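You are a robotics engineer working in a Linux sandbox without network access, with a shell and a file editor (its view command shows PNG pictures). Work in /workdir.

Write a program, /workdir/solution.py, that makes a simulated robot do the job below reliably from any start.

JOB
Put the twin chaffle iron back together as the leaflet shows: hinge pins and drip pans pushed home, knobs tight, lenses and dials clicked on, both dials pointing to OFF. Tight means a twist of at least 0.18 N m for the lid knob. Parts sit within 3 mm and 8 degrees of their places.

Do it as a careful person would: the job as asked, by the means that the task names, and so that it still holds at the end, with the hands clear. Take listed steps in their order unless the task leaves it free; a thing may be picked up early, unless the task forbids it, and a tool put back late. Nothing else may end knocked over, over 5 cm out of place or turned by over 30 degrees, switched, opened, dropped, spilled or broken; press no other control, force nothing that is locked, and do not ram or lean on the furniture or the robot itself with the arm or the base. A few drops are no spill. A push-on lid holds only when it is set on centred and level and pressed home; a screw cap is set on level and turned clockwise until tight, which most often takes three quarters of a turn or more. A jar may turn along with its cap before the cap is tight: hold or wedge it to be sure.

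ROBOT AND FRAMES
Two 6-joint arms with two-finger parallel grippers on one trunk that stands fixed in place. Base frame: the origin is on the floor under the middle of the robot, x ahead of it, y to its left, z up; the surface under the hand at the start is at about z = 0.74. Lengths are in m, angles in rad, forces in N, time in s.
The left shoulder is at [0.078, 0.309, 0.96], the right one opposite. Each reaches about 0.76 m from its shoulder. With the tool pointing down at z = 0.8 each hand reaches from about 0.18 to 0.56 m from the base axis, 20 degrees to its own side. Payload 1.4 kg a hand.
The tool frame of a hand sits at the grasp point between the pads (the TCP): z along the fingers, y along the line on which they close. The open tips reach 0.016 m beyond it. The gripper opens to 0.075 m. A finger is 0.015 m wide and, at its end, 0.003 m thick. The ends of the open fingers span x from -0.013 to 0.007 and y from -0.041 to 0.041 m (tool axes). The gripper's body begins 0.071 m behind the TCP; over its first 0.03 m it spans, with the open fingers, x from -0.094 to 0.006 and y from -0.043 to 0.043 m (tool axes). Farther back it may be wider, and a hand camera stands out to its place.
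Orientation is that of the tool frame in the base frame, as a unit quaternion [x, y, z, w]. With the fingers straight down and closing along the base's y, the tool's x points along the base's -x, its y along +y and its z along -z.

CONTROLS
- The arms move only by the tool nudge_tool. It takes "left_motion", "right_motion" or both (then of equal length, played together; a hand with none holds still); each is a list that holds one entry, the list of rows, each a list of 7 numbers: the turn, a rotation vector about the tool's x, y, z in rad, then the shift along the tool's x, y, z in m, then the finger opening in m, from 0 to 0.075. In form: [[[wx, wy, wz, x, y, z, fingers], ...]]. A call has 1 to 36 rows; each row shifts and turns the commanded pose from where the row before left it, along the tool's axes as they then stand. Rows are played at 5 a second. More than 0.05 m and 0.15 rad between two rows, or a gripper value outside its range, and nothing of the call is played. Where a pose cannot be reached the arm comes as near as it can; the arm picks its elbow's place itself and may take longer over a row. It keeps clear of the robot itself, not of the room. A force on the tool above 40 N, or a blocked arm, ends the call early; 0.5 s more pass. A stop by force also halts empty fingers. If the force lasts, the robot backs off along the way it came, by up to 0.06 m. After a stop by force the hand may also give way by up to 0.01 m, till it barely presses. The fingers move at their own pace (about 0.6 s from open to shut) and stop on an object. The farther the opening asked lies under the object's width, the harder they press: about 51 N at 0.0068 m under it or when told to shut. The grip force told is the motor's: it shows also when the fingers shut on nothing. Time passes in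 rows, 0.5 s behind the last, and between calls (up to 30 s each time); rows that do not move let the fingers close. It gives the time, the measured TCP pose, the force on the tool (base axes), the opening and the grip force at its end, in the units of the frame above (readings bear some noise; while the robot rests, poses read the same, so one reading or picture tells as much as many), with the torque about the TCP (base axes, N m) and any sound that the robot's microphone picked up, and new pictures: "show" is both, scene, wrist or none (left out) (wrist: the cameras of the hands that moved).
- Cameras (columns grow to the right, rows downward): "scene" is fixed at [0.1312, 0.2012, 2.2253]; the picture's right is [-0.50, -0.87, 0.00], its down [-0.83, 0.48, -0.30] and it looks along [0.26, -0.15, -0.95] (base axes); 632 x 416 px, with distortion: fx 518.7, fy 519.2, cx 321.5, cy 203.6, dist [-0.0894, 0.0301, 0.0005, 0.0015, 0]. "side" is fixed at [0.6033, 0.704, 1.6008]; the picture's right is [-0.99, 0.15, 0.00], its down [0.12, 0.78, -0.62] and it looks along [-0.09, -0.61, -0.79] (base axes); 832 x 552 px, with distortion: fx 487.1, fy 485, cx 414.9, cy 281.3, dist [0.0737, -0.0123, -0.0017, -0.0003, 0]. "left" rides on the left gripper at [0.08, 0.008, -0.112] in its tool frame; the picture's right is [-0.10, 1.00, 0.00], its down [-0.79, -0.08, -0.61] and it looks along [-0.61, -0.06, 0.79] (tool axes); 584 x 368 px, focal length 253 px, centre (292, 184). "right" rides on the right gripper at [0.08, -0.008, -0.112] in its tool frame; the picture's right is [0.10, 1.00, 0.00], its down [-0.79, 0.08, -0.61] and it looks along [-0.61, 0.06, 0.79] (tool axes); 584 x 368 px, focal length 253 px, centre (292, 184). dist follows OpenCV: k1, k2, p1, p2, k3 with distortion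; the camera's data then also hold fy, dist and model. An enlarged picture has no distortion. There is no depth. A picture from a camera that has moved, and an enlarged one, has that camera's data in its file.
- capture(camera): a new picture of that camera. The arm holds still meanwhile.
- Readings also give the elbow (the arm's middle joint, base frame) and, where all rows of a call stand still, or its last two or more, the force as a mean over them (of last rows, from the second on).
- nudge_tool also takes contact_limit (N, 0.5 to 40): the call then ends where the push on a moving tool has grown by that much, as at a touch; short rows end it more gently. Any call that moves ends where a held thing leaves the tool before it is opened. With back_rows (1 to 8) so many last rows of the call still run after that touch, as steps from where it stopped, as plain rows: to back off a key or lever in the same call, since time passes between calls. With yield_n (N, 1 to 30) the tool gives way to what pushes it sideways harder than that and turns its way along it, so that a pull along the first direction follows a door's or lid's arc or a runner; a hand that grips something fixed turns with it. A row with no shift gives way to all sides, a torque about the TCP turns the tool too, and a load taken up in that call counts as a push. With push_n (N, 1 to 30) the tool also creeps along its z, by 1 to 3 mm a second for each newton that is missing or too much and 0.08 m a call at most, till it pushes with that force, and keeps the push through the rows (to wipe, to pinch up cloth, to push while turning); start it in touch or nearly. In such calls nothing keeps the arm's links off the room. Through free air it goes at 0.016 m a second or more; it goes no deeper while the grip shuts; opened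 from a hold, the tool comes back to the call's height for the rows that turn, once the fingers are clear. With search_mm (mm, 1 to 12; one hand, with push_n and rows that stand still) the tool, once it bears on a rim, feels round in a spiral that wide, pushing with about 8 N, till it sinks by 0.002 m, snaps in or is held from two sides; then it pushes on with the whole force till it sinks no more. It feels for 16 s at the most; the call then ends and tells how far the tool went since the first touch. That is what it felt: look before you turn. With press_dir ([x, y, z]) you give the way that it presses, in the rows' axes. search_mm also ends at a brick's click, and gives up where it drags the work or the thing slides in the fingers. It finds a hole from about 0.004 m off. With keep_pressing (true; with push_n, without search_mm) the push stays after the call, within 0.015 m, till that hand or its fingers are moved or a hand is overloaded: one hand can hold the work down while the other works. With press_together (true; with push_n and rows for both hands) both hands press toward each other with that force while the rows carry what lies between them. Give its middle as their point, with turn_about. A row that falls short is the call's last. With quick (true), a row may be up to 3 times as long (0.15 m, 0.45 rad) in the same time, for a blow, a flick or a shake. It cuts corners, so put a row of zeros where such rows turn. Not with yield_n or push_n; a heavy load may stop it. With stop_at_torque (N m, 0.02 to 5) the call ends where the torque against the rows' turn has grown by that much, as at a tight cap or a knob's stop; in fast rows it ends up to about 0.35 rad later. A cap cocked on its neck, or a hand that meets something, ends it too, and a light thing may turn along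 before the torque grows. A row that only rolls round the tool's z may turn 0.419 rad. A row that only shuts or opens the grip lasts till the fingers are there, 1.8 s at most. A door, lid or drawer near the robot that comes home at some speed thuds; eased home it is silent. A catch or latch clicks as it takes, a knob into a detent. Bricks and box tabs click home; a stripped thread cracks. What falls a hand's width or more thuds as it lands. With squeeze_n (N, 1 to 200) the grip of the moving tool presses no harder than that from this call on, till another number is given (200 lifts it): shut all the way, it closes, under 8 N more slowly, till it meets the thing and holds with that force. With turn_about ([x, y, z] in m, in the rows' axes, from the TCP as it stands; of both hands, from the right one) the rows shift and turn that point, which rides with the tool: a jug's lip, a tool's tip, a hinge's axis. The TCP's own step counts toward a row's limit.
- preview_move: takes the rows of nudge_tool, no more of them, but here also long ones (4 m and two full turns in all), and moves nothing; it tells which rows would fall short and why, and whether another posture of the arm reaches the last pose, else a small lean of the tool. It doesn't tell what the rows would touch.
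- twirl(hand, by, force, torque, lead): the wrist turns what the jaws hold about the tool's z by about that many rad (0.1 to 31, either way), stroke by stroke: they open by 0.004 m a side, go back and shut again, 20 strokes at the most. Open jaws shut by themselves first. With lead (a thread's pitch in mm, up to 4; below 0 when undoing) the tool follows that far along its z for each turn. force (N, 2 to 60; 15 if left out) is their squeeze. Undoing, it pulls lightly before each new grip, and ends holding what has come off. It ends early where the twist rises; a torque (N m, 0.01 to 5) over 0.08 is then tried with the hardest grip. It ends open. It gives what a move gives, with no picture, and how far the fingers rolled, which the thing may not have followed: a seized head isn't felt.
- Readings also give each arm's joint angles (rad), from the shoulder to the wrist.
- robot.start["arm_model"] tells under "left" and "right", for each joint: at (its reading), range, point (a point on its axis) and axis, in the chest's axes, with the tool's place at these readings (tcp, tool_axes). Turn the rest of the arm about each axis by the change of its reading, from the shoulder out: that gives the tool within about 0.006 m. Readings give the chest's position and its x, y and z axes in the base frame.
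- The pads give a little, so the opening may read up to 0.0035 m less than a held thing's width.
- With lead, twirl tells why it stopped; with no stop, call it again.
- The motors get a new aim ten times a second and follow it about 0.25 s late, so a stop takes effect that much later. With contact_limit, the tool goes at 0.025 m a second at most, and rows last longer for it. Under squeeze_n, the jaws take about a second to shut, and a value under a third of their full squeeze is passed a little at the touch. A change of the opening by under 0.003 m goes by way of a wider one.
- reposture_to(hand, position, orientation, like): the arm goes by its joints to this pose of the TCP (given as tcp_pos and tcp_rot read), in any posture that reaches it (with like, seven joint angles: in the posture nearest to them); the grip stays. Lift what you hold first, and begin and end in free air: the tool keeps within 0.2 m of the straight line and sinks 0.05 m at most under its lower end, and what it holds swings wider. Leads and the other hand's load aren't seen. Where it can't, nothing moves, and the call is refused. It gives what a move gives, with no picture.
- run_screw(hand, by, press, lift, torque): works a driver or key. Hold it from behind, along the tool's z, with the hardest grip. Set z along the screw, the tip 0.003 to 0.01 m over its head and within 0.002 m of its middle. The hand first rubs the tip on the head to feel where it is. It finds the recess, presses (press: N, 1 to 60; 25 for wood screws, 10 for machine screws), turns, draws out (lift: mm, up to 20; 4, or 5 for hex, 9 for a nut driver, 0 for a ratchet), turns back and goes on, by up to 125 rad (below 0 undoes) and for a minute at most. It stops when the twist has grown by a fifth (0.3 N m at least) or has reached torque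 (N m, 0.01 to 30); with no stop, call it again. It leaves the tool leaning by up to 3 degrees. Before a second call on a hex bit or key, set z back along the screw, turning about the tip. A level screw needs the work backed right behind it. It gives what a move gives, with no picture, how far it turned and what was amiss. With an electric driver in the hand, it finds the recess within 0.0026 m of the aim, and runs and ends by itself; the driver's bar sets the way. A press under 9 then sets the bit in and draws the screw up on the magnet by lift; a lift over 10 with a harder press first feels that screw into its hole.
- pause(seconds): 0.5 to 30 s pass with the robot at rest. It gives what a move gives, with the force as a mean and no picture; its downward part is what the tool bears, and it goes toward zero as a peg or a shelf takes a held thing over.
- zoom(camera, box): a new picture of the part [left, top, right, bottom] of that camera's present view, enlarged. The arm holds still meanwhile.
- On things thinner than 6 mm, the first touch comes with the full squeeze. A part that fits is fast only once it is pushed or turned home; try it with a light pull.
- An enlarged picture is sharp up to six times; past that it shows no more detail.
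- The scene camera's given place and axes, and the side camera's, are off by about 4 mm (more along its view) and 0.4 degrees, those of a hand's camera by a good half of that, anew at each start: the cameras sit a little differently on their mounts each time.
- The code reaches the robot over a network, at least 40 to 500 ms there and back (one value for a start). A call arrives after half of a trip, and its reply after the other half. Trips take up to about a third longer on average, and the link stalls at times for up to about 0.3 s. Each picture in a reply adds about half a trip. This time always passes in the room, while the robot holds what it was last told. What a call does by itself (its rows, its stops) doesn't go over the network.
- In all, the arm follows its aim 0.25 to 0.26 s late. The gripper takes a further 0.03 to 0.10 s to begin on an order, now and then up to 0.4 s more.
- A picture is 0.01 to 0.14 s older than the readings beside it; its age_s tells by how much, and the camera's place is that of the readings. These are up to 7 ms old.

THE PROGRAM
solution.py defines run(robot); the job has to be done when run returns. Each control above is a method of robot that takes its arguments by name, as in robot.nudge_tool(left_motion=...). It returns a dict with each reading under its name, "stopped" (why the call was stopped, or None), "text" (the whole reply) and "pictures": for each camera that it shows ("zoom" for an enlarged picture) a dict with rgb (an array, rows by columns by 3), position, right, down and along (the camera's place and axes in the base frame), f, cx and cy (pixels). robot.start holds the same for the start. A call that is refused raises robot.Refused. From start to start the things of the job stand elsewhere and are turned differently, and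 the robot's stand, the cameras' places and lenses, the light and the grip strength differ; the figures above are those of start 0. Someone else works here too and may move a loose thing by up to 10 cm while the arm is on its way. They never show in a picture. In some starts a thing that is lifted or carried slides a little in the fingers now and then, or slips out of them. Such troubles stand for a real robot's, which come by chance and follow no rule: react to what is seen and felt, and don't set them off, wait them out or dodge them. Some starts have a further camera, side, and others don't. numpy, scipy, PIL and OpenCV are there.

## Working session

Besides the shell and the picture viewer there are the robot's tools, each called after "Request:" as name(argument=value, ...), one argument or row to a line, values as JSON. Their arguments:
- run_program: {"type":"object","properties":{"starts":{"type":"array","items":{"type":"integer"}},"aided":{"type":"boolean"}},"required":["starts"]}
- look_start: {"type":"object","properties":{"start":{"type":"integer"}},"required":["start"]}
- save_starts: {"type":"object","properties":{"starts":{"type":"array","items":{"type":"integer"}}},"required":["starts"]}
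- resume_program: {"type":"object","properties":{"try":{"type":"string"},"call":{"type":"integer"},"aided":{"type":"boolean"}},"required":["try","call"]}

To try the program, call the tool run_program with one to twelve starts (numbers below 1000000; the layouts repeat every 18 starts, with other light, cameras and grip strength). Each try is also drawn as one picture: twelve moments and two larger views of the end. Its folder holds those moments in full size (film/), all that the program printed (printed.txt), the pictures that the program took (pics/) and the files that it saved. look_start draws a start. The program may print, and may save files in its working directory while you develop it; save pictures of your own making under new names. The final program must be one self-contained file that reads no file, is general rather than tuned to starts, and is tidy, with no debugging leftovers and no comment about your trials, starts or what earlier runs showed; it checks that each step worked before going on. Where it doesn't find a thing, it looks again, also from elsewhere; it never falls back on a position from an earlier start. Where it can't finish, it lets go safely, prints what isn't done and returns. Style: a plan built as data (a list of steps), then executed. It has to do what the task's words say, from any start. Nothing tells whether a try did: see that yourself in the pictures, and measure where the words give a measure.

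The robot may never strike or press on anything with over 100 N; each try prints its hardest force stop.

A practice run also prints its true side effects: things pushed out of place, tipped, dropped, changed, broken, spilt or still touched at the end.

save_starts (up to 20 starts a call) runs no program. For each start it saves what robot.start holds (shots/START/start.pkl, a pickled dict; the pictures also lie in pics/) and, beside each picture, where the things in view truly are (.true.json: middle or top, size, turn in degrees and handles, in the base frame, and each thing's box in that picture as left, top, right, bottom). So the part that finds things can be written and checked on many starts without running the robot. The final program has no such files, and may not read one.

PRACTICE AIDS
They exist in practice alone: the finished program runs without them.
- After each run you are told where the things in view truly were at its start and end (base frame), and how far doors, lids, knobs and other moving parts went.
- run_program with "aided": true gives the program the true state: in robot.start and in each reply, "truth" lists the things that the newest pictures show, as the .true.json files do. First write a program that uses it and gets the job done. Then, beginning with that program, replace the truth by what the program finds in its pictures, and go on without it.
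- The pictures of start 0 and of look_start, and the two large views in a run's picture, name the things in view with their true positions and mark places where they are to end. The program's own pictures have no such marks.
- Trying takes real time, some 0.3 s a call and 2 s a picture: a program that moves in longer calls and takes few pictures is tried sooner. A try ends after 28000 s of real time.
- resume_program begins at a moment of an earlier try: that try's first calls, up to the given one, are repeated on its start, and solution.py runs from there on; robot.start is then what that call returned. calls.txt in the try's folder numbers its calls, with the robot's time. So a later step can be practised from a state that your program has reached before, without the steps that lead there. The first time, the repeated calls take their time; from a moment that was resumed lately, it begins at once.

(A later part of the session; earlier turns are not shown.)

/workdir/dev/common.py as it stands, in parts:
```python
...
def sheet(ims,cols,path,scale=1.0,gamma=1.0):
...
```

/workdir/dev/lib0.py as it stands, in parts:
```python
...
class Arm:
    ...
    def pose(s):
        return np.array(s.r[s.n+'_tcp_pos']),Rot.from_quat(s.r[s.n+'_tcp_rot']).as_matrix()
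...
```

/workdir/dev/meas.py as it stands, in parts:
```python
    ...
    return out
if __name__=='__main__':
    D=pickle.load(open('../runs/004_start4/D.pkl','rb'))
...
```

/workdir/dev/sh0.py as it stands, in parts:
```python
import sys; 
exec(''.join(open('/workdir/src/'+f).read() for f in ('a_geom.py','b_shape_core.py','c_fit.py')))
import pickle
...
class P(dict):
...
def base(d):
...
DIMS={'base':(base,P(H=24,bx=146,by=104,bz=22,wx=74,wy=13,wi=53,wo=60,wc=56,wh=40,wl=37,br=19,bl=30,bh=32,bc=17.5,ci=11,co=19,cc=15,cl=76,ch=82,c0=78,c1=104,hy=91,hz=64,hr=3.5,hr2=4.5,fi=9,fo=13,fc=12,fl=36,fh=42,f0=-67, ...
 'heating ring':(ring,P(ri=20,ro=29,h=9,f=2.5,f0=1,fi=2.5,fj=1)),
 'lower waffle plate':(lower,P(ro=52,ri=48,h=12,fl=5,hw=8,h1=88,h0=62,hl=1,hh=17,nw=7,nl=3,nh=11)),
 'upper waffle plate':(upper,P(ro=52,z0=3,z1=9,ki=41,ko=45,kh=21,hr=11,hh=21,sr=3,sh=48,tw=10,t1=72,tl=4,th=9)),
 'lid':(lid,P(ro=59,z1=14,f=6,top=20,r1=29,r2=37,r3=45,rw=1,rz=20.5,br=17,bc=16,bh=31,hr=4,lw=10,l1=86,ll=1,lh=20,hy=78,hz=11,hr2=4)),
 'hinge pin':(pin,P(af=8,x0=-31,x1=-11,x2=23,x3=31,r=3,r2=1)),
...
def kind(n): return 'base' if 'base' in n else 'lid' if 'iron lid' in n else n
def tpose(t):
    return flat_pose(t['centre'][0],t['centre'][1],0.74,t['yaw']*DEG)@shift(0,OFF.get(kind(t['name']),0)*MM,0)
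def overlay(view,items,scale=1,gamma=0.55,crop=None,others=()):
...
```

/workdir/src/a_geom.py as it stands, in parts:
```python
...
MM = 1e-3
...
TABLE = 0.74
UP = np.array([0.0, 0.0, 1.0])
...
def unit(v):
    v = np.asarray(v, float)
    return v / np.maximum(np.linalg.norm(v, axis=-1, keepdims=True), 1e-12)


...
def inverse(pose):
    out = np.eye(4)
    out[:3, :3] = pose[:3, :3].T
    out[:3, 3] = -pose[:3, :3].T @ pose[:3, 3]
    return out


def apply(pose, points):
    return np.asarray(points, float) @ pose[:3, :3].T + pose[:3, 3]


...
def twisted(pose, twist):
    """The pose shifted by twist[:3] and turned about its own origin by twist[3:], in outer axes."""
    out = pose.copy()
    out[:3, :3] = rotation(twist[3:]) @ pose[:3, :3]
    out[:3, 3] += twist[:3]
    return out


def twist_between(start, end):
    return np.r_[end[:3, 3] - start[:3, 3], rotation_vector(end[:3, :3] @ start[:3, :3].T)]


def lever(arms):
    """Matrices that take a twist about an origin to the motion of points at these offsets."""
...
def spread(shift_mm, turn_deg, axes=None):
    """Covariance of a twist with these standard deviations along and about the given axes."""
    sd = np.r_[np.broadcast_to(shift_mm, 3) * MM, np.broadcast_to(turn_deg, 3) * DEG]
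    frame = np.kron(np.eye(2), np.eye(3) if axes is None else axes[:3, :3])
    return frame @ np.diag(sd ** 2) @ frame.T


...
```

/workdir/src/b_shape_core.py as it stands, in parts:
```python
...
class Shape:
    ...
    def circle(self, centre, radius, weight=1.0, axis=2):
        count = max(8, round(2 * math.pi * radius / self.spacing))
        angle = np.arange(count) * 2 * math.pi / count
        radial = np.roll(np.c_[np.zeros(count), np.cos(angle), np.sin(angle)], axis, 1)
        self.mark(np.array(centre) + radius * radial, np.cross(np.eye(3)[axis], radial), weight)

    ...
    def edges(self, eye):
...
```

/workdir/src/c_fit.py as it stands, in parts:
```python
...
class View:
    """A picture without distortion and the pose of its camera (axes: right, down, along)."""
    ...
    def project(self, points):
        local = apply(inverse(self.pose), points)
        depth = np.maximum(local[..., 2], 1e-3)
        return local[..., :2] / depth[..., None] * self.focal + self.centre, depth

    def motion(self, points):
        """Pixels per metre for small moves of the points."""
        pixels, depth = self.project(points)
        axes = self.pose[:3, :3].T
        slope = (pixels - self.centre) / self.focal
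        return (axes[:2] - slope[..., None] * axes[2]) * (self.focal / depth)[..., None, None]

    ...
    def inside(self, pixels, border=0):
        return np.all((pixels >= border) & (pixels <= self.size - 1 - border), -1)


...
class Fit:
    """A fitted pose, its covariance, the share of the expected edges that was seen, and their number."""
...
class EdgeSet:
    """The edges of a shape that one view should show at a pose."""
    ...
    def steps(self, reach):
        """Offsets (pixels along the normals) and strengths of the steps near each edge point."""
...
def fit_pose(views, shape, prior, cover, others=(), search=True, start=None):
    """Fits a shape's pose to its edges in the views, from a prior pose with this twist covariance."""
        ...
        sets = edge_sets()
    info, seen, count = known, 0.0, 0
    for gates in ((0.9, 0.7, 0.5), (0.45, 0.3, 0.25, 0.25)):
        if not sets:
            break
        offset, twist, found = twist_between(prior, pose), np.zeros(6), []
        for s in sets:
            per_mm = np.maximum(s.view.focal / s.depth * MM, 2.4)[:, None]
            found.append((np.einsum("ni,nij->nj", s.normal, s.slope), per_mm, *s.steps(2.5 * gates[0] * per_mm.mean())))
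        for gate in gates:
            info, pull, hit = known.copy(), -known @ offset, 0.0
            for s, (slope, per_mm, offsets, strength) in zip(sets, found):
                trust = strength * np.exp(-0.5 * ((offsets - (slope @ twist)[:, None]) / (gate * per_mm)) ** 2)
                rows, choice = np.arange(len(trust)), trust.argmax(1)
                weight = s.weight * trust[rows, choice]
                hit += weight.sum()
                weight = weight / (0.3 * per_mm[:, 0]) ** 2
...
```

```bash
cd /workdir; cat > src/d_map.py <<'E'


# ---------------------------------------------------------------- the table top as a map

class TableMap:
    """The table top from above at 1 mm a pixel; its speckles tell a hand camera where it is."""
    LOW, SIZE = np.array([0.1, -0.8]), np.array([860, 1560])
    PATCH, PATCHES = 14, 60

    def __init__(self, views):
        total = np.zeros((*self.SIZE[::-1], 4), np.float32)
        for view in views:
            fade = np.minimum.outer(*[np.minimum(np.arange(n), np.arange(n)[::-1]) for n in view.size[::-1]])
            fade = np.minimum(fade, 20).astype(np.float32)[..., None]
            total += self.flatten(view, np.dstack([view.rgb * fade, fade]), (0, 0), self.SIZE)
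        self.rgb = (total[..., :3] / np.maximum(total[..., 3:], 1e-3)).astype(np.uint8)
        self.speckles = self.bare = None

    def flatten(self, view, image, corner, size):
        back = inverse(view.pose)
        lens = np.array([[view.focal, 0, view.centre[0]], [0, view.focal, view.centre[1]], [0, 0, 1]])
        origin = apply(back, np.r_[self.LOW + np.array(corner) * MM, TABLE])
        warp = lens @ np.column_stack([back[:3, 0] * MM, back[:3, 1] * MM, origin])
        return cv2.warpPerspective(image, warp, tuple(map(int, size)), flags=cv2.INTER_LINEAR | cv2.WARP_INVERSE_MAP)

    def learn(self, bare):
        """Takes the speckles from where the table is bare."""
        self.bare = cv2.erode(bare.astype(np.uint8), np.ones((5, 5), np.uint8))
        self.speckles = self.grain(self.rgb, self.bare)

    @staticmethod
    def grain(rgb, mask):
        mask = mask.astype(np.float32)
        level = np.log(cv2.transform(rgb.astype(np.float32), np.ones((1, 3))) + 30) * mask
        fine, coarse = (cv2.GaussianBlur(level, (0, 0), s) / (cv2.GaussianBlur(mask, (0, 0), s) + 1e-4) for s in (1, 4))
        return np.clip((fine - coarse) * mask, -0.08, 0.08)

    def matches(self, view, mask, reach):
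        """Pairs of points: where patches seem to lie by the view's pose, and where the map has them."""
        half = self.PATCH + (4 if reach > 8 else 0)
        foot, radius = (view.pose[:2, 3] - self.LOW) / MM, min(3.2 * (view.pose[2, 3] - TABLE), 0.36) / MM
        low = np.clip(foot - radius, reach, self.SIZE - reach).astype(int)
        size = np.clip(foot + radius, reach, self.SIZE - reach).astype(int) - low
        if size.min() < 4 * half:
            return np.zeros((0, 3)), np.zeros((0, 2))
        valid = (self.flatten(view, mask, low, size) > 250).astype(np.uint8)
        valid &= cv2.circle(np.zeros_like(valid), tuple(map(int, foot - low)), int(radius), 1, -1)
        valid &= self.bare[low[1]:low[1] + size[1], low[0]:low[0] + size[0]]
        cover = cv2.blur(valid.astype(np.float32), (2 * half + 1,) * 2, borderType=cv2.BORDER_CONSTANT)
        spots = np.argwhere(cover[half:-half:half, half:-half:half] > 0.7)[:, ::-1] * half + half
        spots = spots[np.unique(np.linspace(0, len(spots) - 1, min(len(spots), self.PATCHES)).astype(int))]
        grain = self.grain(self.flatten(view, view.rgb, low, size), valid)
        seem, true = [], []
        for u, v in spots:
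            x, y = low + (u, v)
            window = self.speckles[y - half - reach:y + half + reach + 1, x - half - reach:x + half + reach + 1]
            score = cv2.matchTemplate(window, grain[v - half:v + half + 1, u - half:u + half + 1], cv2.TM_CCOEFF_NORMED)
            _, best, _, (i, j) = cv2.minMaxLoc(score)
            if best > (0.3 if reach > 8 else 0.45) and 0 < i < 2 * reach and 0 < j < 2 * reach:
                fine = [0.5 * (a - b) / min(a + b - 2 * best, -1e-6) for a, b in (score[j, i - 1:i + 2:2], score[j - 1:j + 2:2, i])]
                seem.append((x, y))
                true.append((x + i - reach + fine[0], y + j - reach + fine[1]))
        seem, true = (self.LOW + np.reshape(p, (-1, 2)) * MM for p in (seem, true))
        return np.c_[seem, np.full(len(seem), TABLE)], true

    def locate(self, view, cover, mask):
        """Corrects the view's pose, known to this twist covariance; None if the speckles do not tell."""
        prior, known, random = view.pose, np.linalg.inv(cover), np.random.default_rng(0)
        grid = np.stack(np.meshgrid(*map(np.arange, view.size)), -1)[::4, ::4]
        steep = (unit(view.rays(grid))[..., 2] < -0.28).astype(np.uint8) * 255
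        mask = mask & cv2.resize(steep, tuple(view.size), interpolation=cv2.INTER_NEAREST)
        doubt = math.sqrt(np.trace(cover[:3, :3]) + np.trace(cover[3:, 3:]) * 0.25 ** 2) / MM
        for reach in [r for r in (48, 20, 7) if r < 8 * doubt + 3] + [3]:
            seem, true = self.matches(view, mask, reach)
            if len(seem) < 6:
                view.pose = prior
                return None
            rays = apply(inverse(view.pose), seem)
            noise = 0.4 * MM * np.maximum(np.linalg.norm(rays, axis=1) ** 2 / (view.pose[2, 3] - TABLE) / 0.35, 1) ** 0.7
            gate, weight = max(0.06 * reach, 1.0) * MM, None
            for _ in range(4):
                way = rays @ view.pose[:3, :3].T
                way *= (TABLE - view.pose[2, 3]) / way[:, 2:]
                slope = lever(way)
                slope = slope[:, :2] - (way[:, :2] / way[:, 2:])[..., None] * slope[:, 2:]
                miss, offset = true - view.pose[:2, 3] - way[:, :2], twist_between(prior, view.pose)
                infos, pulls = np.einsum("nki,nkj->nij", slope, slope), np.einsum("nki,nk->ni", slope, miss)
                if weight is None:
                    trios = random.integers(len(miss), size=(150, 3))
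                    guesses = np.linalg.solve(known * gate ** 2 / 4 + infos[trios].sum(1),
                                              (pulls[trios].sum(1) - known @ offset * gate ** 2 / 4)[..., None])[..., 0]
                    left = np.linalg.norm(miss - np.einsum("nki,gi->gnk", slope, guesses), axis=2)
                    left = left[np.exp(-0.5 * (left / gate) ** 2).sum(1).argmax()]
                else:
                    left = np.linalg.norm(miss, axis=1)
                agree = np.exp(-0.5 * (left / np.maximum(gate, 1.5 * noise)) ** 2)
                weight = agree / noise ** 2
                info = known + np.tensordot(weight, infos, 1)
                view.pose = twisted(view.pose, np.linalg.solve(info, weight @ pulls - known @ offset))
        if agree.sum() < max(6, 0.5 * len(agree)):
            view.pose = prior
            return None
        return Fit(view.pose, np.linalg.inv(info), agree.mean(), len(agree))
E
cd dev; sed -i "s/'c_fit.py')/'c_fit.py','d_map.py')/" sh0.py; cat > dims1.py <<'E'
from sh0 import *
import time
from scipy.optimize import least_squares
def tablemask(im):
    f=cv2.GaussianBlur(im,(0,0),1).astype(np.float32)+1
    r=f[...,0]/f[...,1]; b=f[...,2]/f[...,1]
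    return (r>0.98)&(r<1.4)&(b<0.93)&(b>0.55)&(f[...,1]>55)
OUT={}
for run in ('004_start0','004_start4'):
    D=pickle.load(open(f'../runs/{run}/D.pkl','rb'))
    vs=[View(p) for p in D['mosaic']]; cam0=vs[0].pose.copy()
    for it in range(2):
        A=[];B=[]
        for t in D['truth']:
            k=kind(t['name'])
            if k in('hinge pin','drip pan'): continue
            f,d=DIMS[k]; po=tpose(t)
            r=fit_pose(vs,f(d),po,spread((5,5,0.01),(0.01,0.01,0.5))) 
            hz={'base':.04,'heating ring':.005,'lid':.018}.get(k,.011)
            A.append(apply(inverse(vs[0].pose),r.pose[:3,3]+UP*hz)); B.append(po[:3,3]+UP*hz)
        A=np.array(A);B=np.array(B)
        def res(x):
            c=twisted(cam0,x); w=A@c[:3,:3].T; p=c[:3,3]+w*((B[:,2]-c[2,3])/w[:,2])[:,None]
            return np.r_[(p-B)[:,:2].ravel()/0.0004,x[:3]/0.006,x[3:]/0.007]
        s=least_squares(res,np.zeros(6),loss='soft_l1',x_scale=1e-3); print(run,s.x*1e3,np.abs(res(s.x)[:-6]).mean()*0.4)
        for v in vs: v.pose=twisted(cam0,s.x)
    M=TableMap(vs); M.learn(tablemask(M.rgb))
    W=[];t0=time.process_time()
    for n,p,R,r in D['poses']:
        v=View(r['pictures'][n]); f=M.locate(v,spread(12,3),tablemask(v.rgb).astype(np.uint8)*255)
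        if f: W.append((v,f.cover))
    print(len(W),(time.process_time()-t0)/48, np.median([np.sqrt(np.diag(c))*1e3 for v,c in W],0))
    OUT[run]=dict(scene=vs[0].pose,W=[(v.rgb,v.pose,c) for v,c in W])
pickle.dump(OUT,open('/tmp/dims1.pkl','wb'))
E
python dims1.py
```

```text
004_start0 [ 1.089 12.546  1.608 -2.624 -3.829 -2.32 ] 0.5667003714377402
004_start0 [ 1.031  7.826  3.715  0.622 -3.747 -2.295] 0.5552483398525442
48 0.2729156013333333 [0.345 0.35  0.321 1.094 1.121 0.626]
004_start4 [-4.057 -2.88   5.644 -3.044  7.981  3.223] 0.4195880178495828
004_start4 [-1.364 -2.246  5.323 -3.626 10.236  3.173] 0.3727319879601427
48 0.2761269433333333 [0.378 0.358 0.335 1.174 1.183 0.617]
```

```bash
cd /workdir/dev; cat > dims2.py <<'E'
from sh0 import *
from scipy.spatial import cKDTree
import re,os
def gripmask(v,px):
    # rough: drop what the open gripper covers
    u,w=px[:,0],px[:,1]
    m=np.zeros(v.size[::-1],np.uint8)
    cv2.fillPoly(m,[np.array([(215,140),(240,140),(242,290),(290,290),(290,265),(350,260),(348,135),(375,135),(505,270),(450,368),(160,368),(105,275)])],1)
    return m[np.clip(w.astype(int),0,367),np.clip(u.astype(int),0,583)]==0
def load():
    O=pickle.load(open('/tmp/dims1.pkl','rb')); S=[]
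    for run in O:
        D=pickle.load(open(f'../runs/{run}/D.pkl','rb')); cams=[]
        vs=[View(p,O[run]['scene'].copy()) for p in D['szoom']+D['mosaic']]; cams.append(dict(views=vs,prior=vs[0].pose,cover=spread(2,0.1),t='scene'))
        vs=[View(p) for p in D['side']]; cams.append(dict(views=vs,prior=vs[0].pose,cover=spread(5,0.4),t='side'))
        for rgb,pose,c in O[run]['W']:
            cams.append(dict(views=[View(dict(rgb=rgb,f=253,cx=292,cy=184),pose)],prior=pose,cover=c*4,t='wrist'))
        S.append(dict(cams=cams,things=[dict(k=kind(t['name']),pose=tpose(t)) for t in D['truth']]))
    return S
def bundle(S,kinds,gates,fixed=(),movecams=True,sd=2.0):
    idx={};n=0
    for k in kinds:
        for p in DIMS[k][1]: idx[k,p]=n;n+=1
    nd=n
    for s in S:
        for t in s['things']: t['i']=n;n+=3
        for c in s['cams']: c['i']=n;n+=6
    for gate in gates:
        H=np.eye(n)*1e-3; g=np.zeros(n); tot=hit=0
        for (k,p),i in idx.items(): H[i,i]+=1/(1e-4 if p in fixed or (k,p) in fixed else sd)**2
        shapes={k:DIMS[k][0](DIMS[k][1]) for k in DIMS}
        pert={(k,p):DIMS[k][0](P({**DIMS[k][1],p:DIMS[k][1][p]+1e-6})) for k,p in idx}
        for s in S:
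            for t in s['things']: H[t['i']+np.arange(3),t['i']+np.arange(3)]+=1e3
            for c in s['cams']:
                sl=slice(c['i'],c['i']+6); K=np.linalg.inv(c['cover'])*(1 if movecams else 1e6); H[sl,sl]+=K
                if movecams: g[sl]-=K@twist_between(c['prior'],c['views'][0].pose)
                for t in s['things']:
                    if t['k'] not in kinds: continue
                    sh=shapes[t['k']]; J3=None
                    for v in c['views']:
                        px,dep=v.project(t['pose'][:3,3])
                        if t['k']!='base' and (not v.inside(px,-20) or dep<0.03 or v.focal/dep<750): continue
                        e=EdgeSet(v,sh,t['pose'],[(shapes['base'],s['things'][0]['pose'])] if t['k']!='base' else [])
                        if len(e.pixels)<6: continue
                        per=np.maximum(v.focal/e.depth*MM,2.0)
                        off,st=e.steps(2.5*gate*per.mean())
                        tr=st*np.exp(-0.5*(off/(gate*per[:,None]))**2); ch=tr.argmax(1); r=np.arange(len(ch))
                        w=e.weight*tr[r,ch]*np.minimum(1,v.focal/e.depth/1500)**2; y=off[r,ch]
                        if c['t']=='wrist': w=w*gripmask(v,e.pixels)
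                        hit+=tr[r,ch].sum(); tot+=len(r); w=w/(0.3*per)**2
                        eye=apply(inverse(t['pose']),v.pose[:3,3]); p0=sh.edges(eye)[0]
                        if J3 is None:
                            J3=[]
                            for p in DIMS[t['k']][1]:
                                p1=pert[t['k'],p].edges(eye)[0]; J3.append((p1-p0)/1e-6 if p1.shape==p0.shape else 0*p0)
                            J3=np.array(J3); tree=cKDTree(p0)
                        ii=tree.query(e.local)[1]; W=apply(t['pose'],e.local)
                        mo=np.einsum('ni,nij->nj',e.normal,v.motion(W))
                        Jd=np.einsum('nj,pnj->np',mo@t['pose'][:3,:3],J3[:,ii])
                        Jo=np.einsum('ni,nij->nj',e.normal,e.slope)[:,[0,1,5]]
                        Jc=-np.einsum('nj,njk->nk',mo,lever(W-v.pose[:3,3]))
                        J=np.c_[Jd,Jo,Jc]; cols=np.r_[[idx[t['k'],p] for p in DIMS[t['k']][1]],t['i']+np.arange(3),c['i']+np.arange(6)]
                        H[np.ix_(cols,cols)]+=J.T@(J*w[:,None]); g[cols]+=J.T@(w*y)
        x=np.linalg.solve(H,g)*1.5
        for (k,p),i in idx.items(): DIMS[k][1][p]+=x[i]
        for s in S:
            for t in s['things']: a=x[t['i']:t['i']+3]; t['pose']=twisted(t['pose'],np.array([a[0],a[1],0,0,0,a[2]]))
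            for c in s['cams']:
                po=twisted(c['views'][0].pose,x[c['i']:c['i']+6])
                for v in c['views']: v.pose=po
    for k in kinds: print(k,round(hit/tot,2),' '.join(f'{p}={v:.2f}' for p,v in DIMS[k][1].items()))
def savest(S): pickle.dump(({k:dict(v[1]) for k,v in DIMS.items()},[([t['pose'] for t in s['things']],[c['views'][0].pose for c in s['cams']]) for s in S]),open('dims.pkl','wb'))
def loadst():
    S=load(); d,ps=pickle.load(open('dims.pkl','rb'))
    for k in d: DIMS[k][1].update({p:v for p,v in d[k].items() if p in DIMS[k][1]})
    for s,(a,b) in zip(S,ps):
        for t,p in zip(s['things'],a): t['pose']=p
        for c,p in zip(s['cams'],b):
            for v in c['views']: v.pose=p
    return S
if __name__=='__main__':
    S=load(); d=DIMS['base'][1]
    for k in 'H bz wh wl bl bh fl fh ph hz'.split(): d[k]+=4
    d['fh']-=3; d['fl']-=2
    for s in S:
        t=s['things'][0]; sh=base(d)
        t['pose']=fit_pose(s['cams'][0]['views'][:4],sh,t['pose'],spread((3,3,0.01),(0.01,0.01,0.5))).pose
        c=s['cams'][1]; r=fit_pose(c['views'][:4],sh,t['pose'],spread(6,0.4)); po=t['pose']@inverse(r.pose)@c['prior']
        for v in c['views']: v.pose=po
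    for g in ([2,2,2,1.5,1.5],[1,1,1,0.7,0.7,0.7]): bundle(S,['base'],g)
    savest(S)
E
time python dims2.py
```

```text
base 0.79 H=33.91 bx=145.48 by=103.47 bz=29.11 wx=73.90 wy=13.89 wi=52.97 wo=59.94 wc=55.02 wh=49.70 wl=47.02 br=18.85 bl=41.29 bh=41.35 bc=18.89 ci=11.11 co=18.78 cc=18.74 cl=81.37 ch=81.18 c0=78.05 c1=101.57 hy=90.80 hz=72.23 hr=1.72 hr2=1.98 fi=8.99 fo=12.80 fc=11.32 fl=38.42 fh=49.48 f0=-66.03 f1=-49.92 sx=73.73 sw=29.00 sh=26.82 p1=119.70 p2=28.14 py=-81.82 py2=-81.79 ph=35.00 pr=2.52
base 0.73 H=34.19 bx=145.48 by=103.47 bz=29.11 wx=73.96 wy=13.94 wi=53.01 wo=60.01 wc=55.36 wh=50.01 wl=47.35 br=18.90 bl=41.52 bh=41.52 bc=18.95 ci=11.11 co=18.89 cc=18.87 cl=81.56 ch=81.41 c0=78.26 c1=101.75 hy=89.87 hz=72.39 hr=2.54 hr2=2.75 fi=8.93 fo=12.89 fc=11.10 fl=34.26 fh=49.99 f0=-66.03 f1=-50.00 sx=73.82 sw=29.00 sh=27.06 p1=119.52 p2=28.56 py=-81.93 py2=-81.88 ph=35.00 pr=2.72
real	2m46.651s
user	4m11.497s
sys	0m0.704s
```

```bash
cd /workdir/dev; export OMP_NUM_THREADS=1 OPENBLAS_NUM_THREADS=1; cat > v.py <<'E'
from dims2 import *
from common import sheet
S=loadst(); d=DIMS['base'][1]
d.update(H=34,bx=146,by=104,bz=32,wx=74,wy=14,wi=53,wo=60,wc=55.5,wh=50,wl=47.5,br=19,bl=40.5,bh=42,bc=17.5,ci=11,co=19,cc=14,cl=79,ch=82,c0=78,c1=102,hy=90,hz=72,hr=3.5,hr2=3.5,fi=9,fo=13,fc=11.5,fl=47.5,fh=50,f0=-66,f1=-50,sx=74,sw=29,sh=17,p1=120,p2=28,py=-82,py2=-82,ph=41,pr=2.7)
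savest(S)
sh=base(d); ims=[]
s=S[0]; po=s['things'][0]['pose']
def crop(v,pt,k,sz=(280,200)):
    im=overlay(v,[(sh,po)],k); c=(v.project(apply(po,np.array(pt)*MM))[0]*k).astype(int)
    x=int(np.clip(c[0]-sz[0],0,im.shape[1]-2*sz[0])); y=int(np.clip(c[1]-sz[1],0,im.shape[0]-2*sz[1])); return im[y:y+2*sz[1],x:x+2*sz[0]]
V=s['cams'][1]['views']
ims+=[crop(V[2],(74,90,66),3),crop(V[1],(-100,-65,40),3),crop(V[1],(-74,14,40),2)]
ims+=[crop(s['cams'][2+16]['views'][0],(40,-100,20),3)]
s=S[1]; po=s['things'][0]['pose']; V=s['cams'][1]['views']
for pt in ((-74,-95,25),(74,90,66)):
    v=min(V[:4],key=lambda v:np.abs(v.project(apply(po,np.array(pt)*MM))[0]-v.size/2).max()); ims.append(crop(v,pt,2 if pt[1]<0 else 3))
sheet(ims,3,'/tmp/a.png')
E
python v.py
```

```text
(no output)
```

View /tmp/a.png

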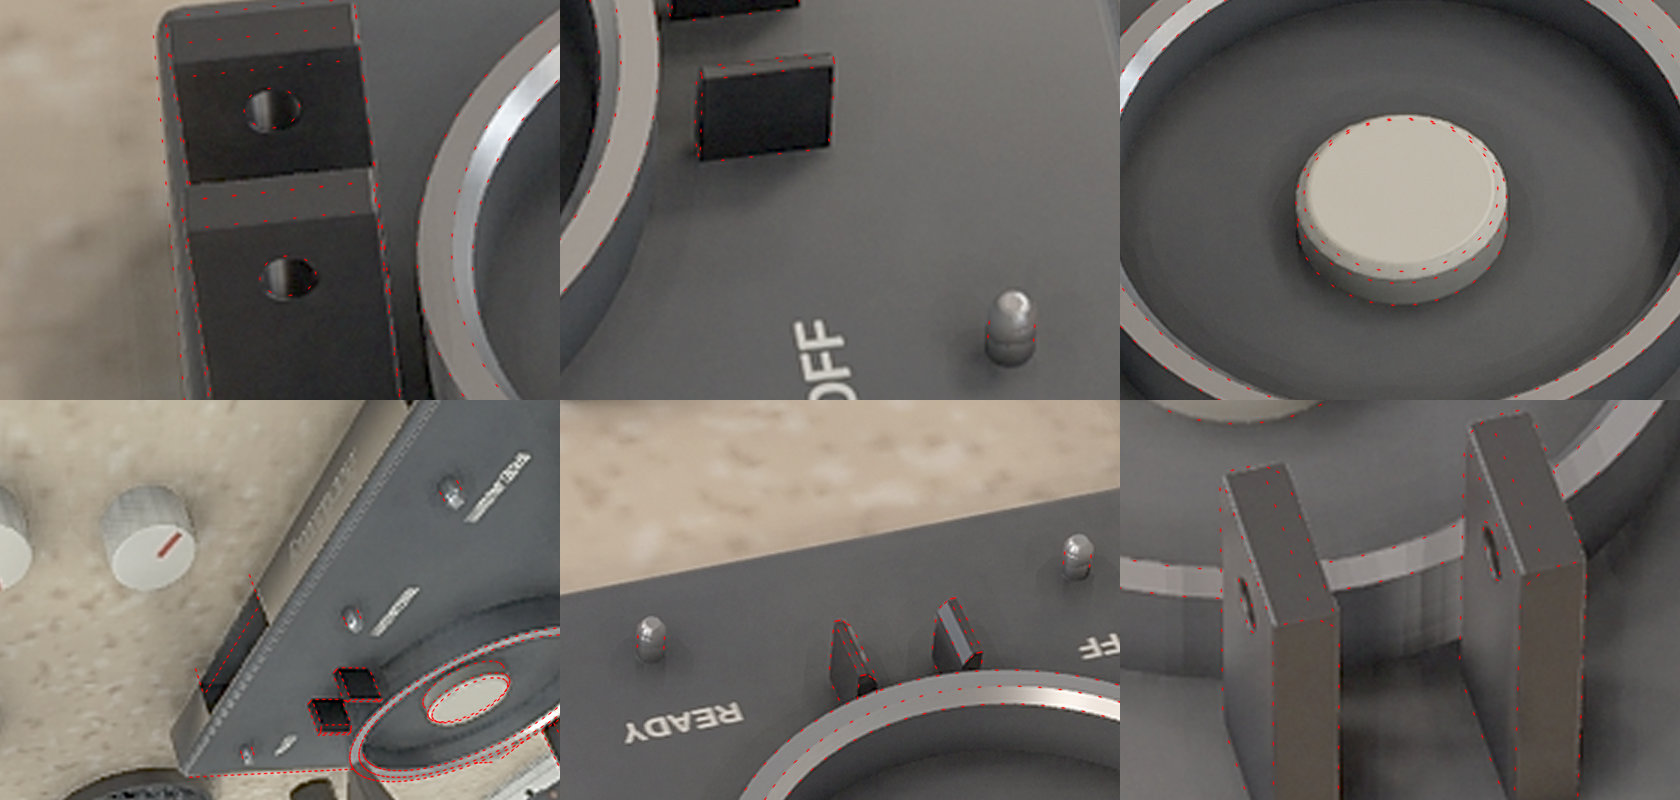

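```bash
cd /workdir/dev; export OMP_NUM_THREADS=1 OPENBLAS_NUM_THREADS=1; cat > v.py <<'E'
from dims2 import *
from common import sheet
S=loadst(); d=DIMS['base'][1]
d.update(cc=11.2,cl=81.8,pr=3,sh=27); 
bundle(S,['base'],[0.6,0.6],fixed=('cc','cl','fl','fc','ph','bc','bh'))
ks=[k for k in DIMS if k!='base']
for s in S:
    for t in s['things'][1:]:
        f,d=DIMS[t['k']]
        t['pose']=fit_pose(s['cams'][0]['views'],f(d),t['pose'],spread((1,1,0.01),(0.01,0.01,0.5)),search=False).pose
bundle(S,ks,[1.5,1.5,1.2,1,1,0.7,0.7],movecams=False)
savest(S)
E
time python v.py; cat > v2.py <<'E'
from dims2 import *
from common import sheet
S=loadst(); ims=[]
for si,ii in ((0,(1,2,3,4,5,6,9,10)),(0,(12,13,14,15))):
    s=S[si]
    for i in ii:
        t=s['things'][i]; f,d=DIMS[t['k']]; v=s['cams'][1]['views'][3+i]
        k={'lid':1,'lower waffle plate':1,'upper waffle plate':1.2,'drip pan':1.5,'heating ring':2.2}.get(t['k'],3)*(1.45 if i in(9,10) else 1)
        ims.append(overlay(v,[(f(d),t['pose'])],k,crop=430))
sheet(ims,4,'/tmp/a.png')
E
python v2.py
```

```text
base 0.69 H=33.90 bx=146.32 by=104.40 bz=31.54 wx=74.01 wy=13.99 wi=53.05 wo=60.05 wc=55.43 wh=49.78 wl=47.13 br=18.94 bl=41.11 bh=42.00 bc=17.50 ci=11.15 co=18.90 cc=11.20 cl=81.80 ch=81.28 c0=78.30 c1=101.87 hy=90.06 hz=71.32 hr=3.35 hr2=3.15 fi=9.04 fo=12.92 fc=11.50 fl=47.50 fh=49.73 f0=-66.02 f1=-50.06 sx=73.92 sw=29.00 sh=26.86 p1=119.53 p2=28.12 py=-81.75 py2=-81.93 ph=41.00 pr=2.60
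heating ring 0.83 ri=19.51 ro=29.27 h=7.09 f=-1.02 f0=5.43 fi=0.51 fj=4.98
lower waffle plate 0.83 ro=51.92 ri=48.37 h=12.13 fl=5.00 hw=7.78 h1=87.77 h0=62.49 hl=1.36 hh=15.71 nw=5.91 nl=3.94 nh=11.44
upper waffle plate 0.83 ro=51.56 z0=-0.28 z1=8.29 ki=40.84 ko=44.56 kh=20.07 hr=10.95 hh=20.13 sr=2.91 sh=48.15 tw=9.95 t1=72.02 tl=1.67 th=5.88
lid 0.83 ro=58.83 z1=12.40 f=7.38 top=19.82 r1=28.48 r2=36.45 r3=44.44 rw=1.11 rz=21.00 br=16.86 bc=17.06 bh=30.23 hr=3.76 lw=9.55 l1=85.74 ll=0.24 lh=17.77 hy=75.85 hz=8.78 hr2=3.70
hinge pin 0.83 af=7.81 x0=-30.79 x1=-12.51 x2=25.15 x3=30.12 r=2.30 r2=0.81
drip pan 0.83 pw=32.63 p0=-21.48 p1=-17.95 ph=19.45 hw=8.65 h0=-41.45 hl=1.13 hh=16.69 tw=27.26 t1=40.94 th=15.35 tl=-2.58
lid knob 0.83 r=14.46 r2=14.45 h=19.26
heat dial 0.83 r=14.76 r2=14.44 h=17.41
lamp lens 0.83 r=7.55 r2=7.36 h=13.27
real	1m36.902s
user	1m32.573s
sys	0m0.581s
```

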